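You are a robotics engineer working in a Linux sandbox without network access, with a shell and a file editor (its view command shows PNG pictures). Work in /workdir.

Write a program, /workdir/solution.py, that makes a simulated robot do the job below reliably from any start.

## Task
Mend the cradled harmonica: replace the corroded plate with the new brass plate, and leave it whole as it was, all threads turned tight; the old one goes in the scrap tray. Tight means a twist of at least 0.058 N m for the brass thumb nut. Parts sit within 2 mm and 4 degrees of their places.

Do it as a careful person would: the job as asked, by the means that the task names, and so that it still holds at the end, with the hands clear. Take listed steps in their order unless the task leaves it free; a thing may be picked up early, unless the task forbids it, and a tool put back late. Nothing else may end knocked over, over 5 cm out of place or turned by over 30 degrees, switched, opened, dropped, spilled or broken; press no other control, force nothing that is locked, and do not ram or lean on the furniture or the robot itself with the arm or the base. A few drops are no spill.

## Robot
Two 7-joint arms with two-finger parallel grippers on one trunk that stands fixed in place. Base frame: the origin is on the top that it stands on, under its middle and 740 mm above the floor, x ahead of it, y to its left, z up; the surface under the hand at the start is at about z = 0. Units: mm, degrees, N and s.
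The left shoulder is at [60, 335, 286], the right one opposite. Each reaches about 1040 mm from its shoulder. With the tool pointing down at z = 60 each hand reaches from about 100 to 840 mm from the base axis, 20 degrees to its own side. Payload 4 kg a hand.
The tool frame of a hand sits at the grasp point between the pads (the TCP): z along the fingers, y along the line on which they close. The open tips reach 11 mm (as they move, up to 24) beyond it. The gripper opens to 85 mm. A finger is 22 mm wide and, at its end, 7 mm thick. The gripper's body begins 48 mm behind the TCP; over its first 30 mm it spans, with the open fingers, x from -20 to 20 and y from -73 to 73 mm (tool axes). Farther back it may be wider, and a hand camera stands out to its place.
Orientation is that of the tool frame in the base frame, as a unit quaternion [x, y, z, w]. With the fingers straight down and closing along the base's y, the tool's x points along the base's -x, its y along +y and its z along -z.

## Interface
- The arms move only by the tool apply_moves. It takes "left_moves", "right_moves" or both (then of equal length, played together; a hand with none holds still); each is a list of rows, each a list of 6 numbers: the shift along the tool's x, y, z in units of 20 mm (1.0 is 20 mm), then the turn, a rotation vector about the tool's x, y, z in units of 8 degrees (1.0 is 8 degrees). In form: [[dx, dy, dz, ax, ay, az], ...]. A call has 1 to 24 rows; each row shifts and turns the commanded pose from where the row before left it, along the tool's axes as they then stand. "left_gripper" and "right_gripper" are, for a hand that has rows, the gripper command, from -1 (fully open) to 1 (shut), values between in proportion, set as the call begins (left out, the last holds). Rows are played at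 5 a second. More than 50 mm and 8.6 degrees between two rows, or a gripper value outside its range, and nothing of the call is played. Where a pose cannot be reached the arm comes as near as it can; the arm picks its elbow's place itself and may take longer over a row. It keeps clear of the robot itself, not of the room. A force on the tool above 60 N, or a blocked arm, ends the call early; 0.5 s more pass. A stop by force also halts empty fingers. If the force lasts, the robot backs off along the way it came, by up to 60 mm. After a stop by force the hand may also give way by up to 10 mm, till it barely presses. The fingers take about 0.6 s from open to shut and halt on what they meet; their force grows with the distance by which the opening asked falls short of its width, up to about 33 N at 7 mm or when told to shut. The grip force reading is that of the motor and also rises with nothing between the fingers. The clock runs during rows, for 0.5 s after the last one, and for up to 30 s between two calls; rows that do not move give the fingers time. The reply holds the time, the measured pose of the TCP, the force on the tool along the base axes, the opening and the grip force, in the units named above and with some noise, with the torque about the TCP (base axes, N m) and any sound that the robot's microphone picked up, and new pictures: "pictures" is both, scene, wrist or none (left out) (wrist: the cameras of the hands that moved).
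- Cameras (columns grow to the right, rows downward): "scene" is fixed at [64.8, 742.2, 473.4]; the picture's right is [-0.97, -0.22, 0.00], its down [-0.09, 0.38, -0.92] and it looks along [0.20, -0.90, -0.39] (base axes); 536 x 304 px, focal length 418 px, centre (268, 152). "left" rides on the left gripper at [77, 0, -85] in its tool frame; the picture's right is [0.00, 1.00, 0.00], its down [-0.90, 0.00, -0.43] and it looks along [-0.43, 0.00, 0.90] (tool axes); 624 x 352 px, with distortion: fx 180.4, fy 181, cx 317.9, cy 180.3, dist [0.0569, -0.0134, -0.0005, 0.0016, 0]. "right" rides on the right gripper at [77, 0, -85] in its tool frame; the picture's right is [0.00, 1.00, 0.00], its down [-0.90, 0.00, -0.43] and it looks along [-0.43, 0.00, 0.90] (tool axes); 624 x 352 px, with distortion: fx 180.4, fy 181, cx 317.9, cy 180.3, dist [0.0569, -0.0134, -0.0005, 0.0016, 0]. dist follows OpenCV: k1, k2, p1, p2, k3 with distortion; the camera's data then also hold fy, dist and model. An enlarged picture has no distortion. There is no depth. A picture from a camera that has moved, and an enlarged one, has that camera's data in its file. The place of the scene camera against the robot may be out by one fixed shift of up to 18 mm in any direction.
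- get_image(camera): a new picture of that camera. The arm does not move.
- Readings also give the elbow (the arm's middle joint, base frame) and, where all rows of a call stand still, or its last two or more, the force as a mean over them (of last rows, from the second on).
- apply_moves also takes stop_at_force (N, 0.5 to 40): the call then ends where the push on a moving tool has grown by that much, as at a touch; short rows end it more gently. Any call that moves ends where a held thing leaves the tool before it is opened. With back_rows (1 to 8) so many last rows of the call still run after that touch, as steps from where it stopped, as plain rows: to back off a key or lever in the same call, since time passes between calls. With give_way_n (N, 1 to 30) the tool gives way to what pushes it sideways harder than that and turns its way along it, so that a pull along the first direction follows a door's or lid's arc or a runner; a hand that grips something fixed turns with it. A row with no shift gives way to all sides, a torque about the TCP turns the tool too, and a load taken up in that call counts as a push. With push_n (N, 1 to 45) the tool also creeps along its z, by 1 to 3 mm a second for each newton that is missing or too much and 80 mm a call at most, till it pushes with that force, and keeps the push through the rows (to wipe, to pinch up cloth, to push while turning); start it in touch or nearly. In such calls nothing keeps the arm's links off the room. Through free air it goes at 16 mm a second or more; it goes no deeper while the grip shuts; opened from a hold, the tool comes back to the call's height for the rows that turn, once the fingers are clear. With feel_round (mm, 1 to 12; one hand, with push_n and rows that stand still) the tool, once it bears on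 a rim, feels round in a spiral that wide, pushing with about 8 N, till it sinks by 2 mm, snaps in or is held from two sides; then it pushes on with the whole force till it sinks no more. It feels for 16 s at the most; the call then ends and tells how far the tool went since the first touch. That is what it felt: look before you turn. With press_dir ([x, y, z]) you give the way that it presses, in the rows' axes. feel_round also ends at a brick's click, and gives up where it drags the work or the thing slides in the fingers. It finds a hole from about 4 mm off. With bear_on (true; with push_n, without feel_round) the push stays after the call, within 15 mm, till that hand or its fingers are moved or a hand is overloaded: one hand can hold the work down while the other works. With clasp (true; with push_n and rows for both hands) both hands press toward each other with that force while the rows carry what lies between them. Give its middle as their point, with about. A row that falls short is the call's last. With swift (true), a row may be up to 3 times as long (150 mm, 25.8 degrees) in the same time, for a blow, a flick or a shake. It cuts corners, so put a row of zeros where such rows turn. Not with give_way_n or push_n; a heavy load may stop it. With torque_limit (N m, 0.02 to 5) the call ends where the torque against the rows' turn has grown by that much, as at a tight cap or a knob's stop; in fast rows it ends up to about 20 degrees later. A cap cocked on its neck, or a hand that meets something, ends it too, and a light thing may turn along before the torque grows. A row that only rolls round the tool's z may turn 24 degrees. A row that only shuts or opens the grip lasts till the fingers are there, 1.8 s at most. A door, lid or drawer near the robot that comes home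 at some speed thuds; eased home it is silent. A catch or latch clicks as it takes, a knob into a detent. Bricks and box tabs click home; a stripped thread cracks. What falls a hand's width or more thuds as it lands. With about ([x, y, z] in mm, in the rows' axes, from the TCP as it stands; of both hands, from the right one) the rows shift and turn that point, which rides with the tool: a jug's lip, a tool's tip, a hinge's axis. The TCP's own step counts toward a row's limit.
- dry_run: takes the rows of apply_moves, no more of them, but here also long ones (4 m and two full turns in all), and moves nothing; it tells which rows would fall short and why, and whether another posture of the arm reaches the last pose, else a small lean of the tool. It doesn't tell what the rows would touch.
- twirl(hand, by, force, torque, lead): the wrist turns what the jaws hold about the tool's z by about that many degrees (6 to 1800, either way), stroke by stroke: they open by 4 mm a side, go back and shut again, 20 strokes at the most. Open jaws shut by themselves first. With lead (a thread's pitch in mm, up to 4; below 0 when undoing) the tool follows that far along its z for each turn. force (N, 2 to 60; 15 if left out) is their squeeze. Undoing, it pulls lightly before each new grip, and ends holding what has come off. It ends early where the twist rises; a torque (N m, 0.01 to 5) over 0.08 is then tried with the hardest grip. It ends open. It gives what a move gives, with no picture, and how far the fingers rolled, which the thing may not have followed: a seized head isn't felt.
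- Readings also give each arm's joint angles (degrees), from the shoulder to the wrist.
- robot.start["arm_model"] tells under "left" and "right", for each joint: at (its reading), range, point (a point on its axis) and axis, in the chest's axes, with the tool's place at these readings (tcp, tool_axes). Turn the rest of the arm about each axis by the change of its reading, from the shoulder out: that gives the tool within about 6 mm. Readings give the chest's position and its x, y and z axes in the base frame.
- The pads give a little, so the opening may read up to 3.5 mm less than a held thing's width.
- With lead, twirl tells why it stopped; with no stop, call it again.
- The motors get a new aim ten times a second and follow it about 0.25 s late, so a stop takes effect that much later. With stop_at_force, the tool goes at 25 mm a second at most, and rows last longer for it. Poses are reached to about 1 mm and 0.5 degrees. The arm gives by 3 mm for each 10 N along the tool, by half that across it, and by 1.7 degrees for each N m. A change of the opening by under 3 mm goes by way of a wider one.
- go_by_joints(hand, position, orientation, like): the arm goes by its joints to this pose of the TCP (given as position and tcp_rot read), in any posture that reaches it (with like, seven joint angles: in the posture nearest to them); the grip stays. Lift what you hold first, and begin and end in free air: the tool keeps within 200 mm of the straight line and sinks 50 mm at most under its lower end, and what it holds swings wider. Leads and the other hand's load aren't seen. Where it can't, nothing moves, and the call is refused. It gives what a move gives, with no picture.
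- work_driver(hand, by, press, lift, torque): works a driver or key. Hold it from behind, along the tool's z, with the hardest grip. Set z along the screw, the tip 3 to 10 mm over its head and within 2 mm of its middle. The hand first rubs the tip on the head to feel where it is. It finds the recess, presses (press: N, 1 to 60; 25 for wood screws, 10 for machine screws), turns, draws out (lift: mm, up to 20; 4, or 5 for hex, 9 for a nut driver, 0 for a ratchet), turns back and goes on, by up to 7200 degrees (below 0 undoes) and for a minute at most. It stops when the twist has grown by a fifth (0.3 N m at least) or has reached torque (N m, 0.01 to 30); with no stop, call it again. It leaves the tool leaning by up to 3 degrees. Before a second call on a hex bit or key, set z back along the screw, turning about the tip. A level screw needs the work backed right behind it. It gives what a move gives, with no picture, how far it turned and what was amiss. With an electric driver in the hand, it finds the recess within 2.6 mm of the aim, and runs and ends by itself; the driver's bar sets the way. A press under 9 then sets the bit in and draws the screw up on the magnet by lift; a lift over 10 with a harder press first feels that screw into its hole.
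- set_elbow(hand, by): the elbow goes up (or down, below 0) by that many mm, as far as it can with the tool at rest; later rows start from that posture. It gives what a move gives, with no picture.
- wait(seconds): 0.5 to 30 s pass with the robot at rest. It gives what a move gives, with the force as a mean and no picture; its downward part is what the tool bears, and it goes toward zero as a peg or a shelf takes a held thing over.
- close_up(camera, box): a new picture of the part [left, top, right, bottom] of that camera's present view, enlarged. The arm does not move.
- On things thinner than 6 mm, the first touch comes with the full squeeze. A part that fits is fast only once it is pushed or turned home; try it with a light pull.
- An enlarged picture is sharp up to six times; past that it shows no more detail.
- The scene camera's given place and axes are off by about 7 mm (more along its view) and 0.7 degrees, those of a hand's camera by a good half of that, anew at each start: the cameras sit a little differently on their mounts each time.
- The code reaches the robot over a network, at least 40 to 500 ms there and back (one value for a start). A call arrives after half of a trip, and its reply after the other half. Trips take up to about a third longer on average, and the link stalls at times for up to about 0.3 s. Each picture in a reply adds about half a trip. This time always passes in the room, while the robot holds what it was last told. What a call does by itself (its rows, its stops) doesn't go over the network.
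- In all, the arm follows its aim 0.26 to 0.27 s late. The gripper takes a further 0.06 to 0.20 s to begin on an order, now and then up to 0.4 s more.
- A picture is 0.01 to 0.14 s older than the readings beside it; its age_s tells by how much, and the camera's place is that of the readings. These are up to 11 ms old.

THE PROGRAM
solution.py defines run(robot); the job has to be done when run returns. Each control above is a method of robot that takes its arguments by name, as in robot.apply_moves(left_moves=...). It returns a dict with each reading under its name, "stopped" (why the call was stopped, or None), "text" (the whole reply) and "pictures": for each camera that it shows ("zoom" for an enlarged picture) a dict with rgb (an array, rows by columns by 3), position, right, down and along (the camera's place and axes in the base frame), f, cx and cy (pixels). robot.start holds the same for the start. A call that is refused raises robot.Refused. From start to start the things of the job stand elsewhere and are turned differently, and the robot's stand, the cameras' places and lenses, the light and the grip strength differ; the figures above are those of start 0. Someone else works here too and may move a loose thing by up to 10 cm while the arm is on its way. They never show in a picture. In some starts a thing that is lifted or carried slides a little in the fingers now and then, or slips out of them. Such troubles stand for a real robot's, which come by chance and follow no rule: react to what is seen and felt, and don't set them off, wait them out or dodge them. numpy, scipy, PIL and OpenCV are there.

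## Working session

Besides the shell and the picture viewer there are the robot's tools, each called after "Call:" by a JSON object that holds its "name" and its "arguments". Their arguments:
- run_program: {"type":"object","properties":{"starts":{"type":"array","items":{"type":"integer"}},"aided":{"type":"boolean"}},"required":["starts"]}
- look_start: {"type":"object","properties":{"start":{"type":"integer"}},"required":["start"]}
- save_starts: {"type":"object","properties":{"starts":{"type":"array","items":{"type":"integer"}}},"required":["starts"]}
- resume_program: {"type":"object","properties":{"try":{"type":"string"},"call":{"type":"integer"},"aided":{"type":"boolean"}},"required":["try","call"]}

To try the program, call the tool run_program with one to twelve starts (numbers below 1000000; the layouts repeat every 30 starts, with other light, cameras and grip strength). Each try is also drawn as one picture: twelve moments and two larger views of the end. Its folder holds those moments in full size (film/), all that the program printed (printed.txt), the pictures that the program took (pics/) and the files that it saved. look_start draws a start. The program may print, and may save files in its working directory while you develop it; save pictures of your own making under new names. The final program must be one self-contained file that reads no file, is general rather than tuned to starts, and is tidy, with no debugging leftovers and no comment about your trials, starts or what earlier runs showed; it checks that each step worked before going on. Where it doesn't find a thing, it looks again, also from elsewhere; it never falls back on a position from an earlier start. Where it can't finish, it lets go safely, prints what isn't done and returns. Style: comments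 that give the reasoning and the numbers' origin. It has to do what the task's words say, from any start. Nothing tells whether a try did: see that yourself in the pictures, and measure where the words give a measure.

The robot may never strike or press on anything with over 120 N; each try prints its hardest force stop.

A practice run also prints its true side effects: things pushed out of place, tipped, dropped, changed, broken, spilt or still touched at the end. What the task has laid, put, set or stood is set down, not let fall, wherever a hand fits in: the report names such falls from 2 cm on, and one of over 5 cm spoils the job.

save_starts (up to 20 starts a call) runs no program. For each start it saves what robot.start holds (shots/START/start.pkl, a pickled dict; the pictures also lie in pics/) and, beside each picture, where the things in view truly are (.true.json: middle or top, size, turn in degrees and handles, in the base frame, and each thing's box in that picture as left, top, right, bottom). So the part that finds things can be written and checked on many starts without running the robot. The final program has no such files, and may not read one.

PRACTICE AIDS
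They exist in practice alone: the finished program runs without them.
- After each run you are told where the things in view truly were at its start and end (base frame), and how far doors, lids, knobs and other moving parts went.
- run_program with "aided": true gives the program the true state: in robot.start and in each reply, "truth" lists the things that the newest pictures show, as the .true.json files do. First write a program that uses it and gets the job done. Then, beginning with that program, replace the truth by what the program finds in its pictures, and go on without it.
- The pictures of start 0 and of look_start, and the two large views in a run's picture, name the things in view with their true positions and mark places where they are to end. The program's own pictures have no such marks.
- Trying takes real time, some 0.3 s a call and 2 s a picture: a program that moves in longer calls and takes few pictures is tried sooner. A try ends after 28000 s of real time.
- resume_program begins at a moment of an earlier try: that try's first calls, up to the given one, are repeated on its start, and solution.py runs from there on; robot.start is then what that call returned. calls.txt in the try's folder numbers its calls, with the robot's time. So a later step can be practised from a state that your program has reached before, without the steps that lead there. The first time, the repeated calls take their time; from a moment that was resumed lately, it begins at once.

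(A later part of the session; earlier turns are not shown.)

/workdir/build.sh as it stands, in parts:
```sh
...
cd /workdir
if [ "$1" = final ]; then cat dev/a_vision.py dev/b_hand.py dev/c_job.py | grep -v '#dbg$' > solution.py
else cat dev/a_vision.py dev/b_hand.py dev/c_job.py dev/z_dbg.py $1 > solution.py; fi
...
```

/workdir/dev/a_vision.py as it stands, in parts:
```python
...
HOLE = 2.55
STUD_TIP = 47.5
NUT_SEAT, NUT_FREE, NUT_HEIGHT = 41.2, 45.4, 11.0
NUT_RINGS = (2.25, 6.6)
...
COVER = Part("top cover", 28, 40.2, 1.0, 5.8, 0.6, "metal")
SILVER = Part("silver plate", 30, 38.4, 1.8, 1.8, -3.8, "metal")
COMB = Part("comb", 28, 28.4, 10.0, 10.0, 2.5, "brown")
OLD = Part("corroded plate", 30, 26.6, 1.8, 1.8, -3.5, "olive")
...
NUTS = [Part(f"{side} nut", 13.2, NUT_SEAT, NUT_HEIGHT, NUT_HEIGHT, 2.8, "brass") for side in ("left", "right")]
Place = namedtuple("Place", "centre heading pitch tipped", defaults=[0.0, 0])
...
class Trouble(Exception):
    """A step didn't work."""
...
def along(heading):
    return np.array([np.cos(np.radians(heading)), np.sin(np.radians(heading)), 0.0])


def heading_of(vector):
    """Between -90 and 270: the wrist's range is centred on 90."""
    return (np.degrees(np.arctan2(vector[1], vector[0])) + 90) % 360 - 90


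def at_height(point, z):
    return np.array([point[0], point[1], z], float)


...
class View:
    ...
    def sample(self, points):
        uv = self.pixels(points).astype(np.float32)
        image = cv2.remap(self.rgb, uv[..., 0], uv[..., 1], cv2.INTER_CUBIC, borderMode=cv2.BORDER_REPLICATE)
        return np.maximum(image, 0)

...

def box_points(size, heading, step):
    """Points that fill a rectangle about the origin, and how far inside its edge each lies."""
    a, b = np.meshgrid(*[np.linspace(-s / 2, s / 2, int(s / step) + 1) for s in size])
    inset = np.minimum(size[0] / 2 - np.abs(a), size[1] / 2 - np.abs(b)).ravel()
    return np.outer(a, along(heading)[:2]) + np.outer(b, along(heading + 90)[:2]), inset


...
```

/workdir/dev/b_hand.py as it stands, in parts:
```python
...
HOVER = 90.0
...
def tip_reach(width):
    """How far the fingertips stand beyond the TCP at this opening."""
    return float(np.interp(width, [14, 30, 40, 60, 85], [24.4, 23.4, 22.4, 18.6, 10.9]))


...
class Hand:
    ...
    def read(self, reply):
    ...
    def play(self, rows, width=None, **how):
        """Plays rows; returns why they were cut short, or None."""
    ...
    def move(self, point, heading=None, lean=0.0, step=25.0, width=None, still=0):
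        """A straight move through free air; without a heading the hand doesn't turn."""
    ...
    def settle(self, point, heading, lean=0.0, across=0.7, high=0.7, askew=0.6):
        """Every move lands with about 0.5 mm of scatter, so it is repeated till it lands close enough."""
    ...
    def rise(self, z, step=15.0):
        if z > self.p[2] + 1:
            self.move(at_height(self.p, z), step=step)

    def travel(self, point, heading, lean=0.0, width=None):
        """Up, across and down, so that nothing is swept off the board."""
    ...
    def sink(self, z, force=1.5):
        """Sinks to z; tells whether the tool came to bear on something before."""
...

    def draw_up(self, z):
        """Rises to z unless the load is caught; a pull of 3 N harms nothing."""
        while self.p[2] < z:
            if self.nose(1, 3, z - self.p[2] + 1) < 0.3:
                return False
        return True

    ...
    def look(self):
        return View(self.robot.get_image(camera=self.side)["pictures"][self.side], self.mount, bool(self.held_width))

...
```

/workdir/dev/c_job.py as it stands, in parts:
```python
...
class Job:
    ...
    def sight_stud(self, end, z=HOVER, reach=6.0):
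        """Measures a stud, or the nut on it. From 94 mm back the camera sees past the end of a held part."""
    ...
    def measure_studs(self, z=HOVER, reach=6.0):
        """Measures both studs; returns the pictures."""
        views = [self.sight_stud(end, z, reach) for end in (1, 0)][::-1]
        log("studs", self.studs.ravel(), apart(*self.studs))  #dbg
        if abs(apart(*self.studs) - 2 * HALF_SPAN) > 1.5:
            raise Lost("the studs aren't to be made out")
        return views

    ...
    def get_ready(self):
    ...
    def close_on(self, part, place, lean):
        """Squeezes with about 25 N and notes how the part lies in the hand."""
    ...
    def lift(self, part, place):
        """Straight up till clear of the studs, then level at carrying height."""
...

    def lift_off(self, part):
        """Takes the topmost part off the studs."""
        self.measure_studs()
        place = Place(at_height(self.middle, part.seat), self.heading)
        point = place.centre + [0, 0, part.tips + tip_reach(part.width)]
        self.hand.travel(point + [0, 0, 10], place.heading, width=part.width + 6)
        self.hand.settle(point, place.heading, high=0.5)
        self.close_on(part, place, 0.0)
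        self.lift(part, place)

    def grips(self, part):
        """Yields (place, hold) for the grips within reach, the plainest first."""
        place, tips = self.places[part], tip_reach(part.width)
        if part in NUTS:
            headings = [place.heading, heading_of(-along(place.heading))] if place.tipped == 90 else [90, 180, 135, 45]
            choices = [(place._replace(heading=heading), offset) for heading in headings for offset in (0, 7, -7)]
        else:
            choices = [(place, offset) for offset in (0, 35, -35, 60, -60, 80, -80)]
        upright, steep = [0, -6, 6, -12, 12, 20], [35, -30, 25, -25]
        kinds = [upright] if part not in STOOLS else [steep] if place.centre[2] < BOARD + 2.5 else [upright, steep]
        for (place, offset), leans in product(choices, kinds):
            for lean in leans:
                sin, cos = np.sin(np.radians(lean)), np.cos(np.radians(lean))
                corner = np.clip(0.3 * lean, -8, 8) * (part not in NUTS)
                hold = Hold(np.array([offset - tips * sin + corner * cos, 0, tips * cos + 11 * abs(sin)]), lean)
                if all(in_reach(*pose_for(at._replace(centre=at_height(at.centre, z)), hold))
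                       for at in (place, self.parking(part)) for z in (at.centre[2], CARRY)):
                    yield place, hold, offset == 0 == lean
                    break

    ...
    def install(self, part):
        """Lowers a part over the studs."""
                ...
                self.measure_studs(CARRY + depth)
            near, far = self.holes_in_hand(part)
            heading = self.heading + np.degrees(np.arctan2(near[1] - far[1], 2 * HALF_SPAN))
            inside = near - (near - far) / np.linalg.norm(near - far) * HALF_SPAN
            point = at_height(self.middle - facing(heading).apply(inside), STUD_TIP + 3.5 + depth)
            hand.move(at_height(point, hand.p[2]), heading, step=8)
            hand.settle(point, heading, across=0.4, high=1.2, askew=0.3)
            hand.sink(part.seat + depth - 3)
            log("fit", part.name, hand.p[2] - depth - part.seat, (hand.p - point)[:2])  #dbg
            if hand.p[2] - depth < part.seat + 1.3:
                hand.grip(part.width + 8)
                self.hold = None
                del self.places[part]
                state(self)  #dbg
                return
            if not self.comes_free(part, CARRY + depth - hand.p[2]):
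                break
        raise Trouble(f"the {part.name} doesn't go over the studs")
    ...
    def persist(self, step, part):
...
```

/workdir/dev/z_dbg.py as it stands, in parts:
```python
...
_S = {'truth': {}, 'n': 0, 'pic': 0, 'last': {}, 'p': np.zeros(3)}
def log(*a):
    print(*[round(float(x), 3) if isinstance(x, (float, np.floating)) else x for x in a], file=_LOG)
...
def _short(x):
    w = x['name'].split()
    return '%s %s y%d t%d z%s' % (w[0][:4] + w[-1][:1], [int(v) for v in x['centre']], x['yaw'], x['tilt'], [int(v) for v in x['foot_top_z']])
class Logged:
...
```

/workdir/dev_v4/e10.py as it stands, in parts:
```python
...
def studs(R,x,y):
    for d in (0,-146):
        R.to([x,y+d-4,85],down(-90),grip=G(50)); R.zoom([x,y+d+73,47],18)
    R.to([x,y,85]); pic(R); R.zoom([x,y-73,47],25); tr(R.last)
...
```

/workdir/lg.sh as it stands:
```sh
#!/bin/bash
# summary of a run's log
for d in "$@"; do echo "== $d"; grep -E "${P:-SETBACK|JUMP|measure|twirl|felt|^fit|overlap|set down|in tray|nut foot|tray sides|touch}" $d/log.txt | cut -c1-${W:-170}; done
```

```bash
cd /workdir && for s in 21 24 25; do echo == $s; grep "^RES" runs/037_start$s/log.txt | sed 's/RES tips //; s/lowec //; s/ y-90//' | cut -c1-150; done
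```

```text
== 21
-3.8 dx -0.7 yaw -0.1 F [ 0. -0.  0.] -> [-0.2  0.  -0.4]  base [217, 94, 34] t0 z[21, 48] plate [217.0, 94.0, 41.0]
-2.6 dx -0.8 yaw 0.0 F [-0.  -0.3 -0. ] -> [-0.2 -0.  -0.7]  base [217, 94, 34] t0 z[21, 48] plate [217.0, 94.0, 42.0]
-3.8 dx -0.6 yaw 0.1 F [-0.1  0.4  0.2] -> [-0.2  0.3 -0.4]  base [217, 94, 34] t0 z[21, 48] plate [217.0, 94.0, 42.0]
-2.4 dx 0.5 yaw -0.6 F [-0.3  0.1  0.4] -> [ 0.  -0.  -0.4]  base [218, 94, 34] t0 z[21, 48] plate [218.0, 94.0, 42.0]
-3.1 dx -1.0 yaw 0.5 F [ 0.2 -0.1  0.3] -> [-0.  -0.2 -0.3]  base [217, 94, 34] t0 z[21, 48] plate [217.0, 94.0, 40.0]
-2.5 dx -0.8 yaw -0.1 F [ 0.2 -0.1 -0.2] -> [ 0.1 -0.1 -0.5]  base [217, 94, 34] t0 z[21, 48] plate [217.0, 94.0, 41.0]
-3.0 dx 1.2 yaw -0.3 F [-3.1  0.1  0.4] -> [-0.1 -0.2 -0.6]  base [220, 95, 45] t11 z[29, 61] plate [219.0, 95.0, 42.0]
-2.0 dx 0.5 yaw 0.5 F [-0.5  0.2 -0.1] -> [-0.2 -0.  -0.5]  base [218, 95, 34] t0 z[21, 48] plate [218.0, 95.0, 41.0]
-3.2 dx -0.5 yaw -0.3 F [ 0.1 -0.   0.5] -> [ 0.   0.4 -0.4]  base [217, 95, 34] t0 z[21, 48] plate [217.0, 95.0, 41.0]
-2.1 dx 0.2 yaw 0.3 F [-0.   0.2 -0.2] -> [-0.   0.1 -0.6]  base [217, 95, 34] t0 z[21, 48] plate [218.0, 95.0, 41.0]
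-4.0 dx -0.8 yaw -0.1 F [-0.4 -0.2 -0.1] -> [ 0.1  0.  -0.2]  base [217, 95, 34] t0 z[21, 48] plate [217.0, 95.0, 41.0]
-2.3 dx 0.7 yaw -0.1 F [-0.2  0.   0. ] -> [ 0.1 -0.2 -0.5]  base [218, 95, 34] t0 z[21, 48] plate [218.0, 95.0, 42.0]
-3.7 dx 0.4 yaw -0.5 F [-0.4  0.1  0.2] -> [-0.1  0.1 -0.4]  base [218, 96, 34] t0 z[21, 48] plate [219.0, 96.0, 41.0]
-2.5 dx 0.6 yaw 0.1 F [-0.4 -0.3 -0.1] -> [ 0.1  0.1 -0.6]  base [218, 96, 34] t0 z[21, 48] plate [219.0, 95.0, 42.0]
-2.7 dx 1.5 yaw 0.4 F [-3.2 -1.   2.5] -> [-0.   0.  -0.7]  base [221, 95, 44] t12 z[28, 59] plate [220.0, 95.0, 40.0]
-1.7 dx -1.3 yaw 0.1 F [0.2 0.1 0.2] -> [-0.1  0.3 -0.6]  base [217, 96, 34] t0 z[21, 48] plate [217.0, 96.0, 41.0]
-3.4 dx 0.1 yaw -0.4 F [-0.   0.1  0. ] -> [-0.1 -0.1 -0.6]  base [218, 96, 34] t0 z[21, 48] plate [218.0, 96.0, 41.0]
-2.3 dx -0.2 yaw -0.8 F [-0.  -0.3  0.1] -> [ 0.2 -0.2 -1. ]  base [218, 96, 46] y-91 t0 z[33, 59] plate [218.0, 96.0, 39.0]
-3.7 dx -0.9 yaw 0.2 F [ 0.2 -0.1  0.2] -> [ 0.1 -0.  -0.5]  base [217, 96, 34] t0 z[21, 48] plate [217.0, 96.0, 41.0]
-2.0 dx -0.0 yaw 0.0 F [-0.2 -0.  -0.3] -> [-0.  -0.  -0.4]  base [218, 96, 34] t0 z[21, 48] plate [218.0, 95.0, 42.0]
-3.4 dx -0.0 yaw 0.0 F [-0.3 -0.2  0. ] -> [-0.4 -0.  -0.1]  base [218, 95, 36] t5 z[22, 51] plate [218.0, 96.0, 41.0]
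-1.7 dx 0.0 yaw -0.2 F [-0.3  0.2 -0.1] -> [-0.6  0.2 -0.3]  base [218, 96, 34] t0 z[21, 48] plate [219.0, 96.0, 41.0]
-3.4 dx -0.2 yaw 0.3 F [0.2 0.1 0.1] -> [ 0.1 -0.  -0.6]  base [218, 95, 34] t0 z[21, 48] plate [218.0, 96.0, 41.0]
-2.5 dx 0.1 yaw -0.4 F [-0.5  0.2  0.1] -> [ 0.1 -0.1 -0.5]  base [218, 95, 34] t0 z[21, 48] plate [219.0, 95.0, 41.0]
-3.4 dx -1.0 yaw 0.2 F [ 0.2 -0.2 -0.1] -> [ 0.1  0.  -0.6]  base [218, 95, 34] t0 z[21, 48] plate [218.0, 95.0, 41.0]
-1.8 dx -0.6 yaw 0.2 F [ 0.3  0.4 -0.1] -> [-0.  -0.  -0.4]  base [218, 94, 34] t0 z[21, 48] plate [218.0, 94.0, 41.0]
-3.2 dx -1.1 yaw 0.2 F [0.3 0.  0.1] -> [-0.  -0.  -0.5]  base [218, 94, 36] t2 z[21, 52] plate [218.0, 94.0, 41.0]
-1.9 dx -0.8 yaw 0.4 F [ 0.3 -0.6  0.3] -> [-0.1  0.1 -0.2]  base [218, 94, 36] t2 z[21, 52] plate [217.0, 94.0, 44.0]
-3.0 dx 0.5 yaw 0.2 F [-0.3  0.1  0.7] -> [ 0.2  0.  -0.2]  base [218, 93, 37] t2 z[21, 52] plate [219.0, 93.0, 44.0]
-2.2 dx 1.0 yaw 0.1 F [-0.5  0.3  0.3] -> [-0.3 -0.  -0.4]  base [219, 94, 37] y-89 t2 z[21, 53] plate [219.0, 94.0, 43.0]
== 24
-3.6 dx 1.1 yaw 0.1 F [-0.2  0.2  0.1] -> [ 0.   0.  -0.2]  base [217, 94, 34] t0 z[21, 48] plate [217.0, 94.0, 42.0]
-2.3 dx -1.0 yaw 0.1 F [ 2.7 -0.   0.3] -> [ 0.2  0.  -0.8]  base [213, 94, 44] t15 z[27, 60] plate [215.0, 94.0, 41.0]
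-3.4 dx -0.2 yaw 0.3 F [ 0.  -0.2  0.2] -> [ 0.1  0.2 -0.3]  base [216, 94, 34] t1 z[21, 48] plate [215.0, 94.0, 40.0]
-2.2 dx 0.8 yaw -0.6 F [0.4 0.1 0.1] -> [ 0.2 -0.  -0.5]  base [216, 95, 34] t0 z[21, 48] plate [216.0, 95.0, 41.0]
-3.4 dx 1.2 yaw 0.5 F [ 0.2 -0.1  0.3] -> [-0.1  0.2 -0.4]  base [216, 94, 34] t0 z[21, 48] plate [216.0, 94.0, 41.0]
-2.4 dx 1.0 yaw -0.0 F [ 0.5 -0.2 -0.1] -> [-0.1  0.1 -0.7]  base [216, 94, 34] t0 z[21, 48] plate [216.0, 95.0, 41.0]
-3.8 dx 0.6 yaw -0.1 F [-0.2 -0.4  0.3] -> [-0.1  0.1 -0.4]  base [216, 95, 34] t0 z[21, 48] plate [216.0, 95.0, 41.0]
-2.2 dx 1.1 yaw 0.0 F [-0.1 -0.   0. ] -> [-0.4 -0.2 -0.4]  base [217, 94, 34] t0 z[21, 48] plate [217.0, 95.0, 40.0]
-2.9 dx -0.2 yaw 0.2 F [0.2 0.2 0.3] -> [ 0.1 -0.  -0.5]  base [216, 95, 34] t0 z[21, 48] plate [215.0, 94.0, 41.0]
-2.5 dx -0.5 yaw 0.3 F [ 2.5 -0.1  0.1] -> [-0.2  0.2 -0.2]  base [216, 94, 34] t1 z[21, 48] plate [215.0, 95.0, 42.0]
-3.6 dx 0.2 yaw -0.2 F [0.1 0.  0.5] -> [ 0.4  0.2 -0.3]  base [215, 95, 36] t6 z[21, 51] plate [215.0, 95.0, 41.0]
-2.0 dx 0.3 yaw -0.1 F [ 0.2 -0.3 -0.1] -> [ 0.3  0.  -0.6]  base [216, 95, 36] t6 z[21, 50] plate [216.0, 95.0, 42.0]
-2.9 dx -1.2 yaw -0.1 F [-0.   0.   0.7] -> [-0.2  0.  -0.7]  base [216, 95, 34] t0 z[21, 48] plate [216.0, 95.0, 43.0]
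-2.3 dx 0.0 yaw 0.6 F [-0.4 -0.6  3. ] -> [ 0.3  0.3 -0. ]  base [217, 95, 34] t0 z[21, 48] plate [217.0, 95.0, 42.0]
-3.7 dx -0.7 yaw 0.3 F [-0.1 -0.1  0.3] -> [-0.  -0.1 -0.4]  base [217, 95, 34] t0 z[21, 48] plate [217.0, 94.0, 41.0]
-2.1 dx 0.5 yaw 0.0 F [ 0.3 -0.  -0.1] -> [ 0.  -0.3 -0.4]  base [216, 94, 34] t0 z[21, 48] plate [216.0, 94.0, 41.0]
-3.2 dx -0.5 yaw 0.4 F [0.3 0.2 0.3] -> [ 0.2 -0.  -0.5]  base [216, 94, 34] t0 z[21, 48] plate [215.0, 95.0, 41.0]
-2.4 dx -0.2 yaw 0.4 F [ 0.3 -0.   0. ] -> [-0.1 -0.  -0.3]  base [216, 94, 34] t0 z[21, 48] plate [216.0, 94.0, 41.0]
-3.0 dx 0.8 yaw 0.0 F [-0.1 -0.2  0.1] -> [-0.2  0.2 -0.5]  base [216, 94, 36] t6 z[21, 51] plate [216.0, 94.0, 41.0]
-2.5 dx 0.2 yaw 0.7 F [ 0.2 -0.2  0.2] -> [-0.1  0.  -0.8]  base [216, 94, 34] t0 z[21, 48] plate [215.0, 94.0, 41.0]
-3.7 dx 0.4 yaw 0.3 F [ 0.  -0.1  0.6] -> [-0.2  0.  -0.5]  base [216, 94, 34] t0 z[21, 48] plate [216.0, 94.0, 41.0]
-1.8 dx -1.5 yaw -0.4 F [ 2.7 -0.1 -0.5] -> [ 0.5  0.1 -0.5]  base [215, 94, 35] t4 z[21, 49] plate [214.0, 94.0, 41.0]
-3.1 dx -0.5 yaw -0.3 F [ 0.2 -0.1  0.2] -> [-0.  -0.2 -0.4]  base [215, 95, 34] t0 z[21, 48] plate [215.0, 95.0, 41.0]
-1.9 dx -1.1 yaw -0.3 F [ 2.7 -1.   1. ] -> [ 0.1  0.  -0.4]  base [215, 95, 34] t1 z[21, 48] plate [214.0, 95.0, 42.0]
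-3.3 dx -0.3 yaw 0.0 F [ 0.2 -0.1 -0. ] -> [ 0.3  0.  -0.5]  base [215, 95, 34] t0 z[21, 48] plate [214.0, 95.0, 42.0]
-2.1 dx -0.2 yaw -0.5 F [ 0.2 -0.1  0.1] -> [ 0.3  0.2 -0.5]  base [215, 95, 34] t0 z[21, 48] plate [214.0, 95.0, 41.0]
-3.5 dx 0.4 yaw 0.0 F [0.  0.3 0.2] -> [ 0.1  0.1 -0.4]  base [215, 95, 36] t8 z[21, 51] plate [215.0, 95.0, 40.0]
-1.9 dx -1.0 yaw -0.1 F [-0.3 -0.4 -0.2] -> [-0.1  0.2 -0.3]  base [215, 95, 34] t0 z[21, 48] plate [215.0, 95.0, 43.0]
-3.5 dx -0.3 yaw 0.3 F [-0.3 -0.2  2.4] -> [-0.3  0.1 -0.4]  base [216, 95, 34] t0 z[21, 48] plate [216.0, 95.0, 43.0]
-2.4 dx 0.6 yaw 0.1 F [ 0.3 -0.   0.2] -> [-0.2 -0.  -0.6]  base [216, 95, 35] t1 z[21, 48] plate [217.0, 95.0, 43.0]
== 25
-2.0 dx -1.1 yaw -0.3 F [ 2.4 -1.2  2.3] -> [ 0.1 -0.2 -0.3]  base [216, 94, 34] t1 z[21, 48] plate [215.0, 93.0, 42.0]
-2.0 dx 0.9 yaw 0.7 F [ 0.2 -0.2  0.2] -> [-0.1 -0.2 -0.6]  base [217, 94, 34] t0 z[21, 48] plate [217.0, 94.0, 42.0]
-3.7 dx -1.8 yaw 0.0 F [ 2.9 -0.5 -0.3] -> [ 0.  -0.2 -0.9]  base [213, 94, 45] t11 z[29, 60] plate [215.0, 94.0, 41.0]
-1.9 dx -0.6 yaw 0.2 F [-0.3 -0.   0.3] -> [ 0.1  0.  -0.6]  base [216, 94, 34] t0 z[21, 48] plate [216.0, 94.0, 43.0]
-3.1 dx 0.5 yaw -0.1 F [-2.2  0.3  0.2] -> [-0.  -0.  -0.8]  base [219, 95, 44] t11 z[28, 60] plate [218.0, 94.0, 41.0]
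-2.0 dx -1.2 yaw -0.3 F [ 0.2 -0.2  0.4] -> [ 0.1 -0.2 -0.8]  base [216, 94, 34] t0 z[21, 48] plate [216.0, 94.0, 42.0]
-3.3 dx 1.1 yaw -0.2 F [-0.1  0.4  1.1] -> [-0.3 -0.2 -0.5]  base [216, 94, 34] t0 z[21, 47] plate [217.0, 94.0, 42.0]
-2.2 dx -1.5 yaw -0.6 F [ 2.8  0.8 -0.2] -> [ 0.3  0.1 -0.8]  base [213, 94, 43] t13 z[27, 59] plate [214.0, 94.0, 40.0]
-4.0 dx 0.7 yaw -0.1 F [ 0.2 -0.2  0.1] -> [-0.   0.  -0.4]  base [216, 94, 34] t0 z[21, 48] plate [216.0, 93.0, 41.0]
-2.2 dx -0.6 yaw 0.4 F [ 0.1 -0.1  0.3] -> [-0.   0.1 -0.5]  base [216, 94, 34] t0 z[21, 48] plate [215.0, 94.0, 42.0]
-3.4 dx -0.6 yaw 0.3 F [ 0.  -0.1  0. ] -> [ 0.3 -0.  -0.5]  base [216, 94, 34] t0 z[21, 48] plate [215.0, 94.0, 41.0]
-2.7 dx -1.0 yaw -0.1 F [ 0.8 -0.1  0.1] -> [-0.1  0.2 -0.5]  base [216, 94, 34] t1 z[21, 48] plate [215.0, 94.0, 41.0]
-3.1 dx -0.6 yaw -0.3 F [ 2.4 -0.5  0.1] -> [ 0.1 -0.1 -0.9]  base [213, 94, 45] t11 z[29, 61] plate [214.0, 94.0, 42.0]
-2.5 dx -0.3 yaw -0.1 F [1.5 0.6 0.3] -> [-0.1  0.1 -0.3]  base [216, 94, 34] t0 z[21, 48] plate [215.0, 94.0, 42.0]
-3.7 dx -0.9 yaw 0.2 F [ 2.6 -0.3  0.1] -> [ 0.2  0.1 -0.6]  base [215, 94, 36] t2 z[21, 52] plate [214.0, 94.0, 42.0]
-2.5 dx 0.1 yaw 0.1 F [ 0.1 -0.1  0. ] -> [-0.1  0.1 -0.7]  base [215, 93, 36] t2 z[21, 52] plate [215.0, 93.0, 44.0]
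-2.9 dx 0.1 yaw 0.4 F [ 0.6  0.2 -0.1] -> [ 0.1 -0.1 -0.5]  base [215, 93, 36] t2 z[21, 52] plate [215.0, 93.0, 44.0]
-2.2 dx -0.6 yaw -0.4 F [ 2.5 -0.7  0.2] -> [-0.  -0.1 -0.8]  base [215, 93, 36] y-91 t2 z[21, 52] plate [214.0, 93.0, 44.0]
-3.0 dx -0.4 yaw -0.5 F [ 2.8 -0.6  0.6] -> [ 0.2  0.3 -0.6]  base [214, 94, 37] y-92 t2 z[21, 52] plate [213.0, 94.0, 44.0]
-2.1 dx -0.5 yaw -0.2 F [ 0.5 -0.1  0.3] -> [-0.   0.1 -0.3]  base [214, 94, 36] y-91 t2 z[21, 52] plate [213.0, 94.0, 42.0]
-3.6 dx 0.8 yaw 0.1 F [ 0.6 -0.2 -0.2] -> [ 0.1 -0.  -0.5]  base [215, 94, 34] t0 z[21, 48] plate [215.0, 94.0, 42.0]
-2.6 dx -0.3 yaw -0.6 F [0.3 0.1 0.2] -> [-0.1 -0.2 -0.8]  base [215, 94, 34] t0 z[21, 48] plate [214.0, 94.0, 41.0]
-3.3 dx -1.4 yaw -0.1 F [ 3.   0.8 -0.2] -> [ 0.   0.1 -0.9]  base [212, 94, 45] t10 z[29, 61] plate [213.0, 94.0, 41.0]
-2.2 dx 0.6 yaw 0.0 F [-0.3  0.3  0.4] -> [ 0.4  0.1 -0.5]  base [215, 95, 36] t6 z[21, 50] plate [215.0, 95.0, 42.0]
-3.5 dx 0.5 yaw -0.4 F [-2.7  0.6  0.4] -> [ 0.1 -0.1 -1. ]  base [218, 95, 46] t9 z[30, 61] plate [217.0, 95.0, 41.0]
-2.2 dx 0.1 yaw -0.4 F [-1.4  0.3  0.4] -> [-0.1 -0.  -0.6]  base [216, 94, 34] t0 z[21, 48] plate [216.0, 94.0, 41.0]
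-3.5 dx 1.7 yaw -0.5 F [-2.4  0.5  0.1] -> [-0.1  0.  -1. ]  base [219, 94, 45] t10 z[29, 61] plate [218.0, 95.0, 41.0]
-2.6 dx 1.1 yaw -0.1 F [-0.1  0.1 -0. ] -> [ 0.4  0.2 -0.4]  base [216, 94, 34] t0 z[21, 48] plate [216.0, 94.0, 42.0]
-2.9 dx -1.4 yaw -0.1 F [ 2.8 -0.6  0.5] -> [ 0.  -0.1 -0.8]  base [212, 94, 43] t11 z[28, 59] plate [213.0, 94.0, 40.0]
-2.6 dx 0.5 yaw 0.4 F [-0.1  0.1  0.2] -> [ 0.4 -0.2 -0.4]  base [215, 95, 36] t6 z[21, 51] plate [215.0, 95.0, 43.0]
```

```bash
cd /workdir && python3 - <<'E'
s=open('dev/a_vision.py').read()
old='''def box_points(size, heading, step):'''
new='''def find_cradle(view, stud, heading):
    """The point of the cradle's middle line at a stud, halfway between the places where wood meets green."""
    a, b = np.meshgrid(np.arange(-2.5, 2.51, 0.1), np.arange(-4, 4.1, 0.5))
    edges = []
    for outward in (along(heading + 90), along(heading - 90)):
        points = at_height(stud, CRADLE_TOP) + (CRADLE / 2 + a[..., None]) * outward + b[..., None] * along(heading)
        r, g, _ = np.log(view.sample(points).mean(0) + 8).T
        edges.append(a[0, 2:-2][np.argmax((g - r)[4:] - (g - r)[:-4])])
    log("cradle", edges)  #dbg
    return stud + along(heading + 90) * (edges[0] - edges[1]) / 2 * (abs(sum(edges)) < 1.2)


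def box_points(size, heading, step):'''
assert s.count(old)==1
s=s.replace(old,new)
s=s.replace("STUD_TIP = 47.5\n","CRADLE, CRADLE_TOP = 36.0, 24.0\nSTUD_TIP = 47.5\n")
open('dev/a_vision.py','w').write(s)

s=open('dev/b_hand.py').read()
old='''    def draw_up(self, z):'''
new='''    def rub(self):
        """Presses lightly and goes round a square of 4 mm, so that what rests on a rim slides into its place."""
        legs = ((1, 1), (-2, 0), (0, -2), (2, 0), (0, 2), (-1, -1))
        self.play([[x / 40, y / 40, 0, 0, 0, 0] for x, y in legs for _ in range(4)], push_n=1.5)

    def draw_up(self, z):'''
assert s.count(old)==1
s=s.replace(old,new)
open('dev/b_hand.py','w').write(s)

s=open('dev/c_job.py').read()
old=s[s.index("    def lift_off(self, part):"):s.index("    def grips(self, part):")]
new='''    def lift_off(self, part):
        """Takes the topmost part off the studs."""
        hand, views, ends = self.hand, self.measure_studs(), self.studs
        # Pressed against the cradle's wall, the light lower cover wedges under the last plate and comes along.
        if part == OLD:
            ends = np.array([find_cradle(view, stud, self.heading) for view, stud in zip(views, ends)])
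        place = Place(at_height(ends.mean(0), part.seat), heading_of(ends[0] - ends[1]))
        point = place.centre + [0, 0, part.tips + tip_reach(part.width)]
        hand.travel(point + [0, 0, 10], place.heading, width=part.width + 6)
        hand.settle(point, place.heading, across=0.5, high=0.5, askew=0.3)
        self.close_on(part, place, 0.0)
        log("side force", hand.force)  #dbg
        self.lift(part, place)
        try:
            self.sight_stud(0, hand.p[2])
        except Lost:
            hand.settle(at_height(point, hand.p[2]), place.heading)
            hand.sink(point[2] - 3)
            hand.rub()
            hand.grip(part.width + 8)
            self.hold = None
            raise Trouble(f"the studs came up with the {part.name}") from None

'''
s=s.replace(old,new)
old='''            log("fit", part.name, hand.p[2] - depth - part.seat, (hand.p - point)[:2])  #dbg
'''
new=old+'''            if 1.3 < hand.p[2] - depth - part.seat < 5:
                hand.rub()
                log("rubbed", hand.p[2] - depth - part.seat)  #dbg
'''
s=s.replace(old,new)
open('dev/c_job.py','w').write(s)
E
cat > dev/x8.py <<'E'

def truth_of(job, key):
    job.hand.look()
    return [x for x in _S['truth'] if key in x['name'] and 'centre' in x]
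def run(robot):
    robot = Logged(robot)
    job = Job(robot); hand = job.hand
    rng = np.random.default_rng(int(abs(robot.start['right_position'][0] * 10)))
    job.get_ready()
    for nut in NUTS[::-1]:
        job.persist(job.unscrew, nut)
    for part in (COVER, SILVER, COMB):
        job.persist(job.park, part)
    part = OLD
    res = []
    real_find = find_cradle
    take = job.take
    for k in range(20):
        bias = rng.choice([-2.0, 2.0]) if k % 5 == 4 else 0
        globals()['find_cradle'] = lambda *a: real_find(*a) + [bias, 0, 0]
        try:
            job.lift_off(part)
            t = truth_of(job, 'lower cover')
            log('RES', bias, 'lifted', t and _short(t[0]))
            res.append('%s%s' % ('b' if bias else '', t[0]['tilt'] if t else '?'))
            job.places[part] = Place(job.middle, 90)
            job.take = lambda part: None
            grip = hand.grip
            def shove(w):
                hand.grip = grip
                hand.move(hand.p + [*rng.uniform(-1.6, 1.6, 2), 0.3])
                grip(w)
            hand.grip = shove
            z = hand.p[2]
            ms = job.measure_studs
            job.measure_studs = lambda *a, **k: ms(z)
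            try: job.install(part)
            finally: job.measure_studs = ms; hand.grip = grip
        except Trouble as tr:
            hand.rise(HOVER)
            t = truth_of(job, 'lower cover')
            log('RES', bias, tr, t and _short(t[0]))
            res.append('%s(%s; %s)' % ('b' if bias else '', str(tr)[4:20], t[0]['tilt'] if t else '?'))
            if job.hold: break
        hand.rise(HOVER)
    print(*res)
E
./build.sh dev/x8.py
```

```text
built
```

Call:
{"name": "run_program", "arguments": {"starts": [26,28,31], "aided": true}}

```text
start 26: the program ran to its end; ended at 507 s after 273 calls; force stops 0; side effects: harp worn is still touched; picture: runs/038_start26/film.png
truly, at the start (base frame, mm): brass plate middle [212.0, -120.0, 18.0], turned -90.0 degrees; wooden comb middle [217.0, 95.0, 33.0], turned -90.0 degrees; silver plate middle [217.0, 95.0, 39.0], turned -90.0 degrees; top cover middle [217.0, 95.0, 43.0], turned -90.0 degrees; brass thumb nut middle [217.0, 168.0, 47.0], turned -90.0 degrees; brass thumb nut middle [217.0, 22.0, 47.0], turned -90.0 degrees; corroded plate middle [217.0, 95.0, 28.0], turned -90.0 degrees; harp scrap top [317.0, -115.0, 13.0], turned -90.0 degrees; harmonica leaflet middle [487.0, -25.0, 133.0], turned -92.0 degrees; scrap tray middle [317.0, -115.0, 19.0], turned -90.0 degrees; blue plug middle [459.0, -278.0, 6.0], turned -90.0 degrees; blue plug middle [459.0, -323.0, 6.0], turned -90.0 degrees; blue patch lead middle [362.0, -301.0, 3.0]; repair board middle [262.0, 95.0, 13.0], turned -90.0 degrees; red plug middle [459.0, 469.0, 6.0], turned -90.0 degrees; red patch lead middle [362.0, 492.0, 3.0]
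truly, at the end (base frame, mm): brass plate middle [212.0, -120.0, 18.0], turned -90.0 degrees; wooden comb middle [269.0, 99.0, 14.0], turned -90.0 degrees; silver plate middle [324.0, 144.0, 16.0], turned -90.0 degrees; top cover middle [324.0, 142.0, 12.0], turned -90.0 degrees; brass thumb nut middle [217.0, 216.0, 15.0], turned 157.0 degrees; brass thumb nut middle [216.0, -15.0, 15.0], turned -180.0 degrees; corroded plate middle [218.0, 73.0, 69.0], turned -90.0 degrees; harp scrap top [317.0, -115.0, 13.0], turned -90.0 degrees; lower cover middle [216.0, 95.0, 36.0], turned -90.0 degrees; repair board middle [262.0, 95.0, 13.0], turned -90.0 degrees; scrap tray middle [317.0, -115.0, 19.0], turned -90.0 degrees; harmonica leaflet middle [487.0, -25.0, 133.0], turned -92.0 degrees; red t-shirt middle [347.0, 683.0, 48.0]; white tub middle [325.0, 675.0, 43.0], turned -90.0 degrees; red patch lead middle [362.0, 492.0, 3.0]; trackball ball middle [191.0, -289.0, 31.0], turned 71.0 degrees
right nut: it slipped out of the fingers
7 (corroded plate h; 7)

start 28: the program ran to its end; ended at 1246 s after 798 calls; force stops 0; side effects: harp base was pushed out of place; harp base is still touched; picture: runs/038_start28/film.png
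truly, at the start (base frame, mm): brass plate middle [212.0, -70.0, 18.0], turned -90.0 degrees; wooden comb middle [217.0, 145.0, 33.0], turned -90.0 degrees; silver plate middle [217.0, 145.0, 39.0], turned -90.0 degrees; top cover middle [217.0, 145.0, 43.0], turned -90.0 degrees; brass thumb nut middle [217.0, 218.0, 47.0], turned -90.0 degrees; brass thumb nut middle [217.0, 72.0, 47.0], turned -90.0 degrees; corroded plate middle [217.0, 145.0, 28.0], turned -90.0 degrees; harp scrap top [317.0, -65.0, 13.0], turned -90.0 degrees; scrap tray middle [317.0, -65.0, 19.0], turned -90.0 degrees; red plug middle [459.0, 519.0, 6.0], turned -90.0 degrees; red plug middle [459.0, 564.0, 6.0], turned -90.0 degrees; harmonica leaflet middle [513.0, 195.0, 133.0], turned -83.0 degrees; red patch lead middle [362.0, 542.0, 3.0]; blue plug middle [459.0, -228.0, 6.0], turned -90.0 degrees; repair board middle [262.0, 145.0, 13.0], turned -90.0 degrees; lower cover middle [217.0, 145.0, 34.0], turned -90.0 degrees
truly, at the end (base frame, mm): brass plate middle [212.0, -70.0, 18.0], turned -90.0 degrees; wooden comb middle [273.0, 145.0, 14.0], turned -90.0 degrees; silver plate middle [327.0, 193.0, 16.0], turned -90.0 degrees; top cover middle [328.0, 194.0, 12.0], turned -90.0 degrees; brass thumb nut middle [214.0, 268.0, 15.0], turned 158.0 degrees; brass thumb nut middle [215.0, 32.0, 15.0], turned 157.0 degrees; corroded plate middle [190.0, 147.0, 19.0], turned -90.0 degrees; harp scrap top [317.0, -65.0, 13.0], turned -90.0 degrees; lower cover middle [218.0, -26.0, 77.0], turned -89.0 degrees; scrap tray middle [317.0, -65.0, 19.0], turned -90.0 degrees; repair board middle [262.0, 145.0, 13.0], turned -90.0 degrees; trackball ball middle [178.0, -249.0, 31.0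], turned 64.0 degrees; small white dish middle [178.0, -249.0, 10.0], turned -116.0 degrees; blue patch lead middle [362.0, -251.0, 3.0]; blue plug middle [459.0, -228.0, 6.0], turned -90.0 degrees; red t-shirt middle [347.0, 733.0, 48.0]
0 0 0 0 b0 0 0 0 0 b(studs came up wi; 2) (fingers missed t; 8) (harmonica isn't ; 8) (harmonica isn't ; 8) (harmonica isn't ; 8) b(harmonica isn't ; 8) (harmonica isn't ; 8) (harmonica isn't ; 8) (harmonica isn't ; 8) (harmonica isn't ; 8) b(harmonica isn't ; 7)

start 31: the program ran to its end; ended at 2075 s after 1161 calls; force stops 0; side effects: none; picture: runs/038_start31/film.png
truly, at the start (base frame, mm): brass plate middle [212.0, -120.0, 18.0], turned -90.0 degrees; wooden comb middle [217.0, 95.0, 33.0], turned -90.0 degrees; silver plate middle [217.0, 95.0, 39.0], turned -90.0 degrees; top cover middle [217.0, 95.0, 43.0], turned -90.0 degrees; brass thumb nut middle [217.0, 168.0, 47.0], turned -90.0 degrees; brass thumb nut middle [217.0, 22.0, 47.0], turned -90.0 degrees; corroded plate middle [217.0, 95.0, 28.0], turned -90.0 degrees; harp scrap top [308.0, -48.0, 13.0], turned 98.0 degrees; harmonica leaflet middle [482.0, 27.0, 133.0], turned -89.0 degrees; scrap tray middle [308.0, -48.0, 19.0], turned 98.0 degrees; blue plug middle [459.0, -278.0, 6.0], turned -90.0 degrees; red plug middle [459.0, 468.0, 6.0], turned -90.0 degrees; blue plug middle [459.0, -324.0, 6.0], turned -90.0 degrees; blue patch lead middle [362.0, -301.0, 3.0]; red patch lead middle [362.0, 492.0, 3.0]; red plug middle [459.0, 514.0, 6.0], turned -90.0 degrees
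truly, at the end (base frame, mm): brass plate middle [212.0, -120.0, 18.0], turned -90.0 degrees; wooden comb middle [276.0, 144.0, 14.0], turned -90.0 degrees; silver plate middle [255.0, 304.0, 16.0], turned 0.0 degrees; top cover middle [255.0, 303.0, 12.0], turned 0.0 degrees; brass thumb nut middle [216.0, 215.0, 15.0], turned 157.0 degrees; brass thumb nut middle [216.0, -15.0, 15.0], turned 157.0 degrees; corroded plate middle [216.0, 96.0, 28.0], turned -90.0 degrees; harp scrap top [308.0, -48.0, 13.0], turned 98.0 degrees; lower cover middle [216.0, 96.0, 34.0], turned -90.0 degrees; repair board middle [262.0, 95.0, 13.0], turned -90.0 degrees; scrap tray middle [308.0, -48.0, 19.0], turned 98.0 degrees; harmonica leaflet middle [482.0, 27.0, 133.0], turned -89.0 degrees; red t-shirt middle [347.0, 683.0, 48.0]; white tub middle [325.0, 675.0, 43.0], turned -90.0 degrees; red patch lead middle [362.0, 492.0, 3.0]; red plug middle [459.0, 514.0, 6.0], turned -90.0 degrees
0 0 0 0 b0 0 0 0 0 b0 0 0 0 0 b0 0 0 0 0 b(studs came up wi; 0)
```

```bash
cd /workdir && P="^RES|cradle|side force|^fit|rubbed|grasp corr" ./lg.sh runs/038_start26 runs/038_start28 | cut -c1-110 | head -90; awk '/^cradle/{f=1} f{print substr($0,1,170)}' runs/038_start26/log.txt | head -34
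```

```text
== runs/038_start26
side force [ 0.09 -0.2  -0.13]
side force [-0.2   0.06 -0.03]
side force [ 2.21 -1.03 -0.04]
cradle [np.float64(-0.5999999999999983), np.float64(0.10000000000000231)]
cradle [np.float64(-0.6999999999999984), np.float64(0.2000000000000024)]
grasp corroded plate 29.9 shift [-0.31 -0.19 19.9 ] lean 0.0
side force [0.   0.12 0.11]
RES 0 lifted lowec [216, 95, 36] y-90 t7 z[21, 50]
RES 0 the corroded plate has slid in the fingers lowec [216, 95, 36] y-90 t7 z[21, 50]
== runs/038_start28
side force [ 0.33 -0.4  -0.2 ]
side force [0.05 0.03 0.26]
side force [ 0.25 -0.18  0.01]
cradle [np.float64(-0.39999999999999813), np.float64(-0.09999999999999787)]
cradle [np.float64(0.2000000000000024), np.float64(-0.6999999999999984)]
grasp corroded plate 30.3 shift [-0.19 -0.1  19.7 ] lean 0.0
side force [-0.18  0.05  0.08]
RES 0 lifted lowec [216, 146, 34] y-90 t0 z[21, 48]
fit corroded plate 0.0 [ 0.05 -0.04]
cradle [np.float64(-0.4999999999999982), np.float64(-0.19999999999999796)]
cradle [np.float64(2.220446049250313e-15), np.float64(-0.4999999999999982)]
grasp corroded plate 29.8 shift [-0.3  -0.12 19.8 ] lean 0.0
side force [ 0.11 -0.02 -0.08]
RES 0 lifted lowec [217, 146, 34] y-90 t0 z[21, 48]
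fit corroded plate 0.0 [ 0.34 -0.17]
cradle [np.float64(0.10000000000000231), np.float64(-0.7999999999999985)]
cradle [np.float64(-0.39999999999999813), np.float64(-0.19999999999999796)]
grasp corroded plate 29.9 shift [ 0.62 -0.25 19.7 ] lean 0.0
side force [ 0.12 -0.49 -0.05]
RES 0 lifted lowec [217, 146, 34] y-90 t0 z[21, 48]
fit corroded plate 0.3 [-0.51  0.43]
cradle [np.float64(0.10000000000000231), np.float64(-0.7999999999999985)]
cradle [np.float64(0.10000000000000231), np.float64(-0.6999999999999984)]
grasp corroded plate 30.2 shift [ 0.2  -0.11 19.7 ] lean 0.0
side force [-0.14  0.28  0.19]
RES 0 lifted lowec [216, 145, 34] y-90 t0 z[21, 48]
fit corroded plate -0.2 [ 0.1  -0.29]
cradle [np.float64(-0.5999999999999983), np.float64(2.220446049250313e-15)]
cradle [np.float64(-0.6999999999999984), np.float64(0.10000000000000231)]
grasp corroded plate 30.0 shift [-0.19  0.34 20.  ] lean 0.0
side force [-2.3   1.33  0.15]
RES 2.0 lifted lowec [217, 145, 34] y-90 t0 z[21, 48]
fit corroded plate -0.3 [0.13 0.17]
cradle [np.float64(-0.5999999999999983), np.float64(2.220446049250313e-15)]
cradle [np.float64(-0.5999999999999983), np.float64(2.220446049250313e-15)]
grasp corroded plate 30.0 shift [ 0.33 -0.33 19.3 ] lean 0.0
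side force [-0.03  0.39  0.18]
RES 0 lifted lowec [217, 145, 34] y-90 t0 z[21, 48]
fit corroded plate -0.8 [0.9  0.16]
cradle [np.float64(2.220446049250313e-15), np.float64(-0.5999999999999983)]
cradle [np.float64(-0.39999999999999813), np.float64(-0.19999999999999796)]
grasp corroded plate 29.9 shift [ 0.15 -0.03 19.9 ] lean 0.0
side force [ 0.13 -0.25  0.05]
RES 0 lifted lowec [217, 145, 34] y-90 t0 z[21, 48]
fit corroded plate -0.2 [ 0.11 -0.22]
cradle [np.float64(-0.39999999999999813), np.float64(-0.29999999999999805)]
cradle [np.float64(-0.29999999999999805), np.float64(-0.29999999999999805)]
grasp corroded plate 30.1 shift [-0.18  0.13 20.  ] lean 0.0
side force [-0.13 -0.26  0.01]
RES 0 lifted lowec [217, 145, 34] y-90 t0 z[21, 48]
fit corroded plate 0.1 [0.23 0.79]
cradle [np.float64(-0.6999999999999984), np.float64(0.10000000000000231)]
cradle [np.float64(-0.5999999999999983), np.float64(0.10000000000000231)]
grasp corroded plate 30.1 shift [-0.12 -0.17 20.5 ] lean 0.0
side force [-0.07  0.12  0.07]
RES 0 lifted lowec [217, 146, 34] y-90 t0 z[21, 48]
fit corroded plate 0.2 [-0.16 -0.35]
cradle [np.float64(-0.5999999999999983), np.float64(2.220446049250313e-15)]
cradle [np.float64(-0.5999999999999983), np.float64(2.220446049250313e-15)]
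grasp corroded plate 30.0 shift [-0.29 -1.84 20.8 ] lean 0.0
side force [ 2.85 -1.14  2.08]
RES -2.0 the studs came up with the corroded plate lowec [217, 141, 37] y-89 t2 z[21, 53]
cradle [np.float64(-0.8999999999999986), np.float64(0.900000000000003)]
cradle [np.float64(1.6000000000000032), np.float64(-1.9999999999999996)]
grasp corroded plate 28.3 shift [ 0.91 -0.8  23.8 ] lean 0.0
RES 0 the fingers missed the corroded plate lowec [217, 140, 76] y-90 t8 z[58, 94]
RES 0 the harmonica isn't where it was lowec [218, -28, 77] y-89 t8 z[58, 95]
RES 0 the harmonica isn't where it was lowec [219, -27, 77] y-89 t8 z[58, 95]
RES 0 the harmonica isn't where it was lowec [219, -26, 77] y-89 t8 z[59, 95]
RES 2.0 the harmonica isn't where it was lowec [218, -26, 77] y-89 t8 z[59, 95]
RES 0 the harmonica isn't where it was lowec [219, -25, 77] y-89 t8 z[59, 95]
RES 0 the harmonica isn't where it was lowec [219, -26, 78] y-89 t8 z[60, 96]
RES 0 the harmonica isn't where it was lowec [219, -26, 77] y-89 t8 z[59, 95]
RES 0 the harmonica isn't where it was lowec [219, -26, 77] y-89 t8 z[59, 95]
RES 2.0 the harmonica isn't where it was lowec [218, -26, 77] y-89 t7 z[59, 95]
cradle [np.float64(-0.5999999999999983), np.float64(0.10000000000000231)]
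cradle [np.float64(-0.6999999999999984), np.float64(0.2000000000000024)]
  #246 t469 n2 {'right_': 0.15} p [215.7  96.1  89.1] h90.0 F [ 0.3 -0.5  0.2] T [0.04, 0.03, 0.0] w 35.9 g 0.0 J [63, 35, -9, 102, 8, 42, 12] 
  #247 t472 n4 {'stop_a': 4} p [215.8  95.9  56.2] h90.2 F [-0.2 -0.3 -0.2] T [0.01, -0.02, 0.01] w 35.9 g 0.2 J [63, 39, -8, 103, 9, 37, 11] 
  #248 t473 n3 {'stop_a': 4} p [215.3  95.3  45.8] h90.2 F [ 1.4  0.7 -0.4] T [0.01, 0.02, 0.0] w 35.9 g 0.0 J [64, 40, -8, 104, 9, 36, 11] 
  #249 t474 n1 {'stop_a': 4} p [215.3  95.3  46. ] h90.2 F [-0.2  0.   0.3] T [0.01, -0.03, 0.0] w 35.9 g 0.1 J [64, 40, -8, 104, 9, 36, 11] 
  #250 t474 n1 {'stop_a': 4} p [215.3  95.3  46. ] h90.2 F [ 0.5 -0.2 -0.4] T [0.04, -0.03, 0.0] w 35.9 g 0.1 J [64, 40, -8, 104, 9, 36, 11] 
  #251 t475 n1 {'stop_a': 4} p [216.5  95.1  45.7] h90.0 F [0.3 0.1 1.3] T [0.05, 0.0, 0.02] w 35.9 g 0.1 J [63, 40, -8, 104, 9, 36, 11] 
  #252 t476 n1 {'stop_a': 4} p [216.4  95.1  45.8] h90.2 F [-0.2  0.8 -0.4] T [-0.03, 0.0, 0.02] w 35.9 g 0.0 J [64, 40, -8, 104, 9, 36, 11] 
  #253 t477 n1 {'stop_a': 4} p [215.5  95.   46.7] h90.1 F [-0.8 -0.7  0.9] T [0.04, -0.06, 0.0] w 35.9 g 0.1 J [63, 40, -9, 104, 9, 36, 11] 
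  #254 t478 n2 {'right_': 0.46} p [216.   94.9  46.5] h90.1 F [-0.1  0.1 -0.2] T [-0.03, 0.03, 0.0] w 29.9 g 19.9 J [63, 40, -9, 104, 9, 36, 11] 
  #255 t479 n2  p [216.   94.9  46.5] h90.1 F [0.  0.1 0.1] T [0.01, 0.03, 0.05] w 29.9 g 19.9 J [63, 40, -9, 104, 9, 36, 11] 
grasp corroded plate 29.9 shift [-0.31 -0.19 19.9 ] lean 0.0
side force [0.   0.12 0.11]
  #256 t482 n12 {'push_n': 3} p [216.1  94.8  53.5] h90.1 F [ 0.2 -0.1 -0.8] T [-0.01, 0.01, 0.02] w 29.9 g 20.0 J [63, 39, -9, 103, 9, 37, 12] 
  #257 t485 n11 {'push_n': 3} p [216.2  95.   65.7] h90.1 F [ 0.2 -0.1 -0.4] T [-0.03, 0.01, 0.02] w 29.9 g 19.1 J [63, 38, -9, 103, 9, 39, 12] 
  #258 t486 n3 {'push_n': 3} p [216.   94.8  68.8] h90.1 F [ 0.1 -0.3 -0.4] T [0.0, 0.03, -0.01] w 29.9 g 20.0 J [63, 37, -9, 103, 9, 39, 12] 
  #259 t488 n4  p [215.9  94.9  69.4] h90.1 F [ 0.1  0.4 -0.6] T [-0.01, -0.01, 0.01] w 29.9 g 19.7 J [63, 37, -9, 103, 9, 40, 12] 
pull corroded plate True -0.64
  #260 t488 n1  p [216.   94.9  72.6] h90.1 F [-0.2 -1.   0.1] T [0.01, 0.0, 0.02] w 29.9 g 19.8 J [63, 37, -9, 103, 9, 40, 12] 
TRUE corrp [216, 95, 54] y-90 t0 z[53, 54] | lowec [216, 95, 36] y-90 t7 z[21, 50] | woodc [269, 99, 14] y-90 t0 z[9, 19]
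  #261 t490 n2 {'stop_a': 4} p [214.8  74.3  73.5] h90.1 F [-0.2  0.5 -0.4] T [0.02, 0.02, -0.01] w 29.9 g 19.7 J [61, 35, -10, 106, 9, 38, 12] 
  #262 close_up [271, 0, 394, 115]
ring (1.0, 2.0) score 0.76 at [217.02 168.25  47.5 ] from [215.37 168.1   47.5 ]
  #263 get_image 
RES 0 lifted lowec [216, 95, 36] y-90 t7 z[21, 50]
  #264 t497 n7 {'stop_a': 4} p [214.  -70.1  73.3] h89.6 F [ 0.  -0.1  0. ] T [-0.01, 0.02, -0.01] w 29.9 g 21.0 J [50, 25, -10, 131, 10, 24, 19] 
  #265 close_up [271, 0, 393, 118]
ring (1.0, 2.0) score 0.73 at [217.25  22.33  47.5 ] from [215.45  22.33  47.5 ]
  #266 t504 n7 {'stop_a': 4} p [216.9  74.1  73.4] h90.0 F [0.2 0.  0.2] T [0.0, 0.03, 0.01] w 29.9 g 20.5 J [61, 35, -10, 107, 10, 38, 12] 
  #267 close_up [269, 0, 392, 114]
ring (1.0, 2.0) score 0.74 at [217.24 168.14  47.5 ] from [217.09 168.29  47.5 ]
studs [217.29 168.24  47.5  217.3   22.34  47.5 ] 145.895
  #268 t505 n2 {'stop_a': 4} p [217.8  73.1  73.2] h90.0 F [ 0.2 -0.1 -0.8] T [0.0, 0.01, 0.02] w 29.9 g 20.2 J [61, 35, -10, 107, 10, 38, 12] 
```

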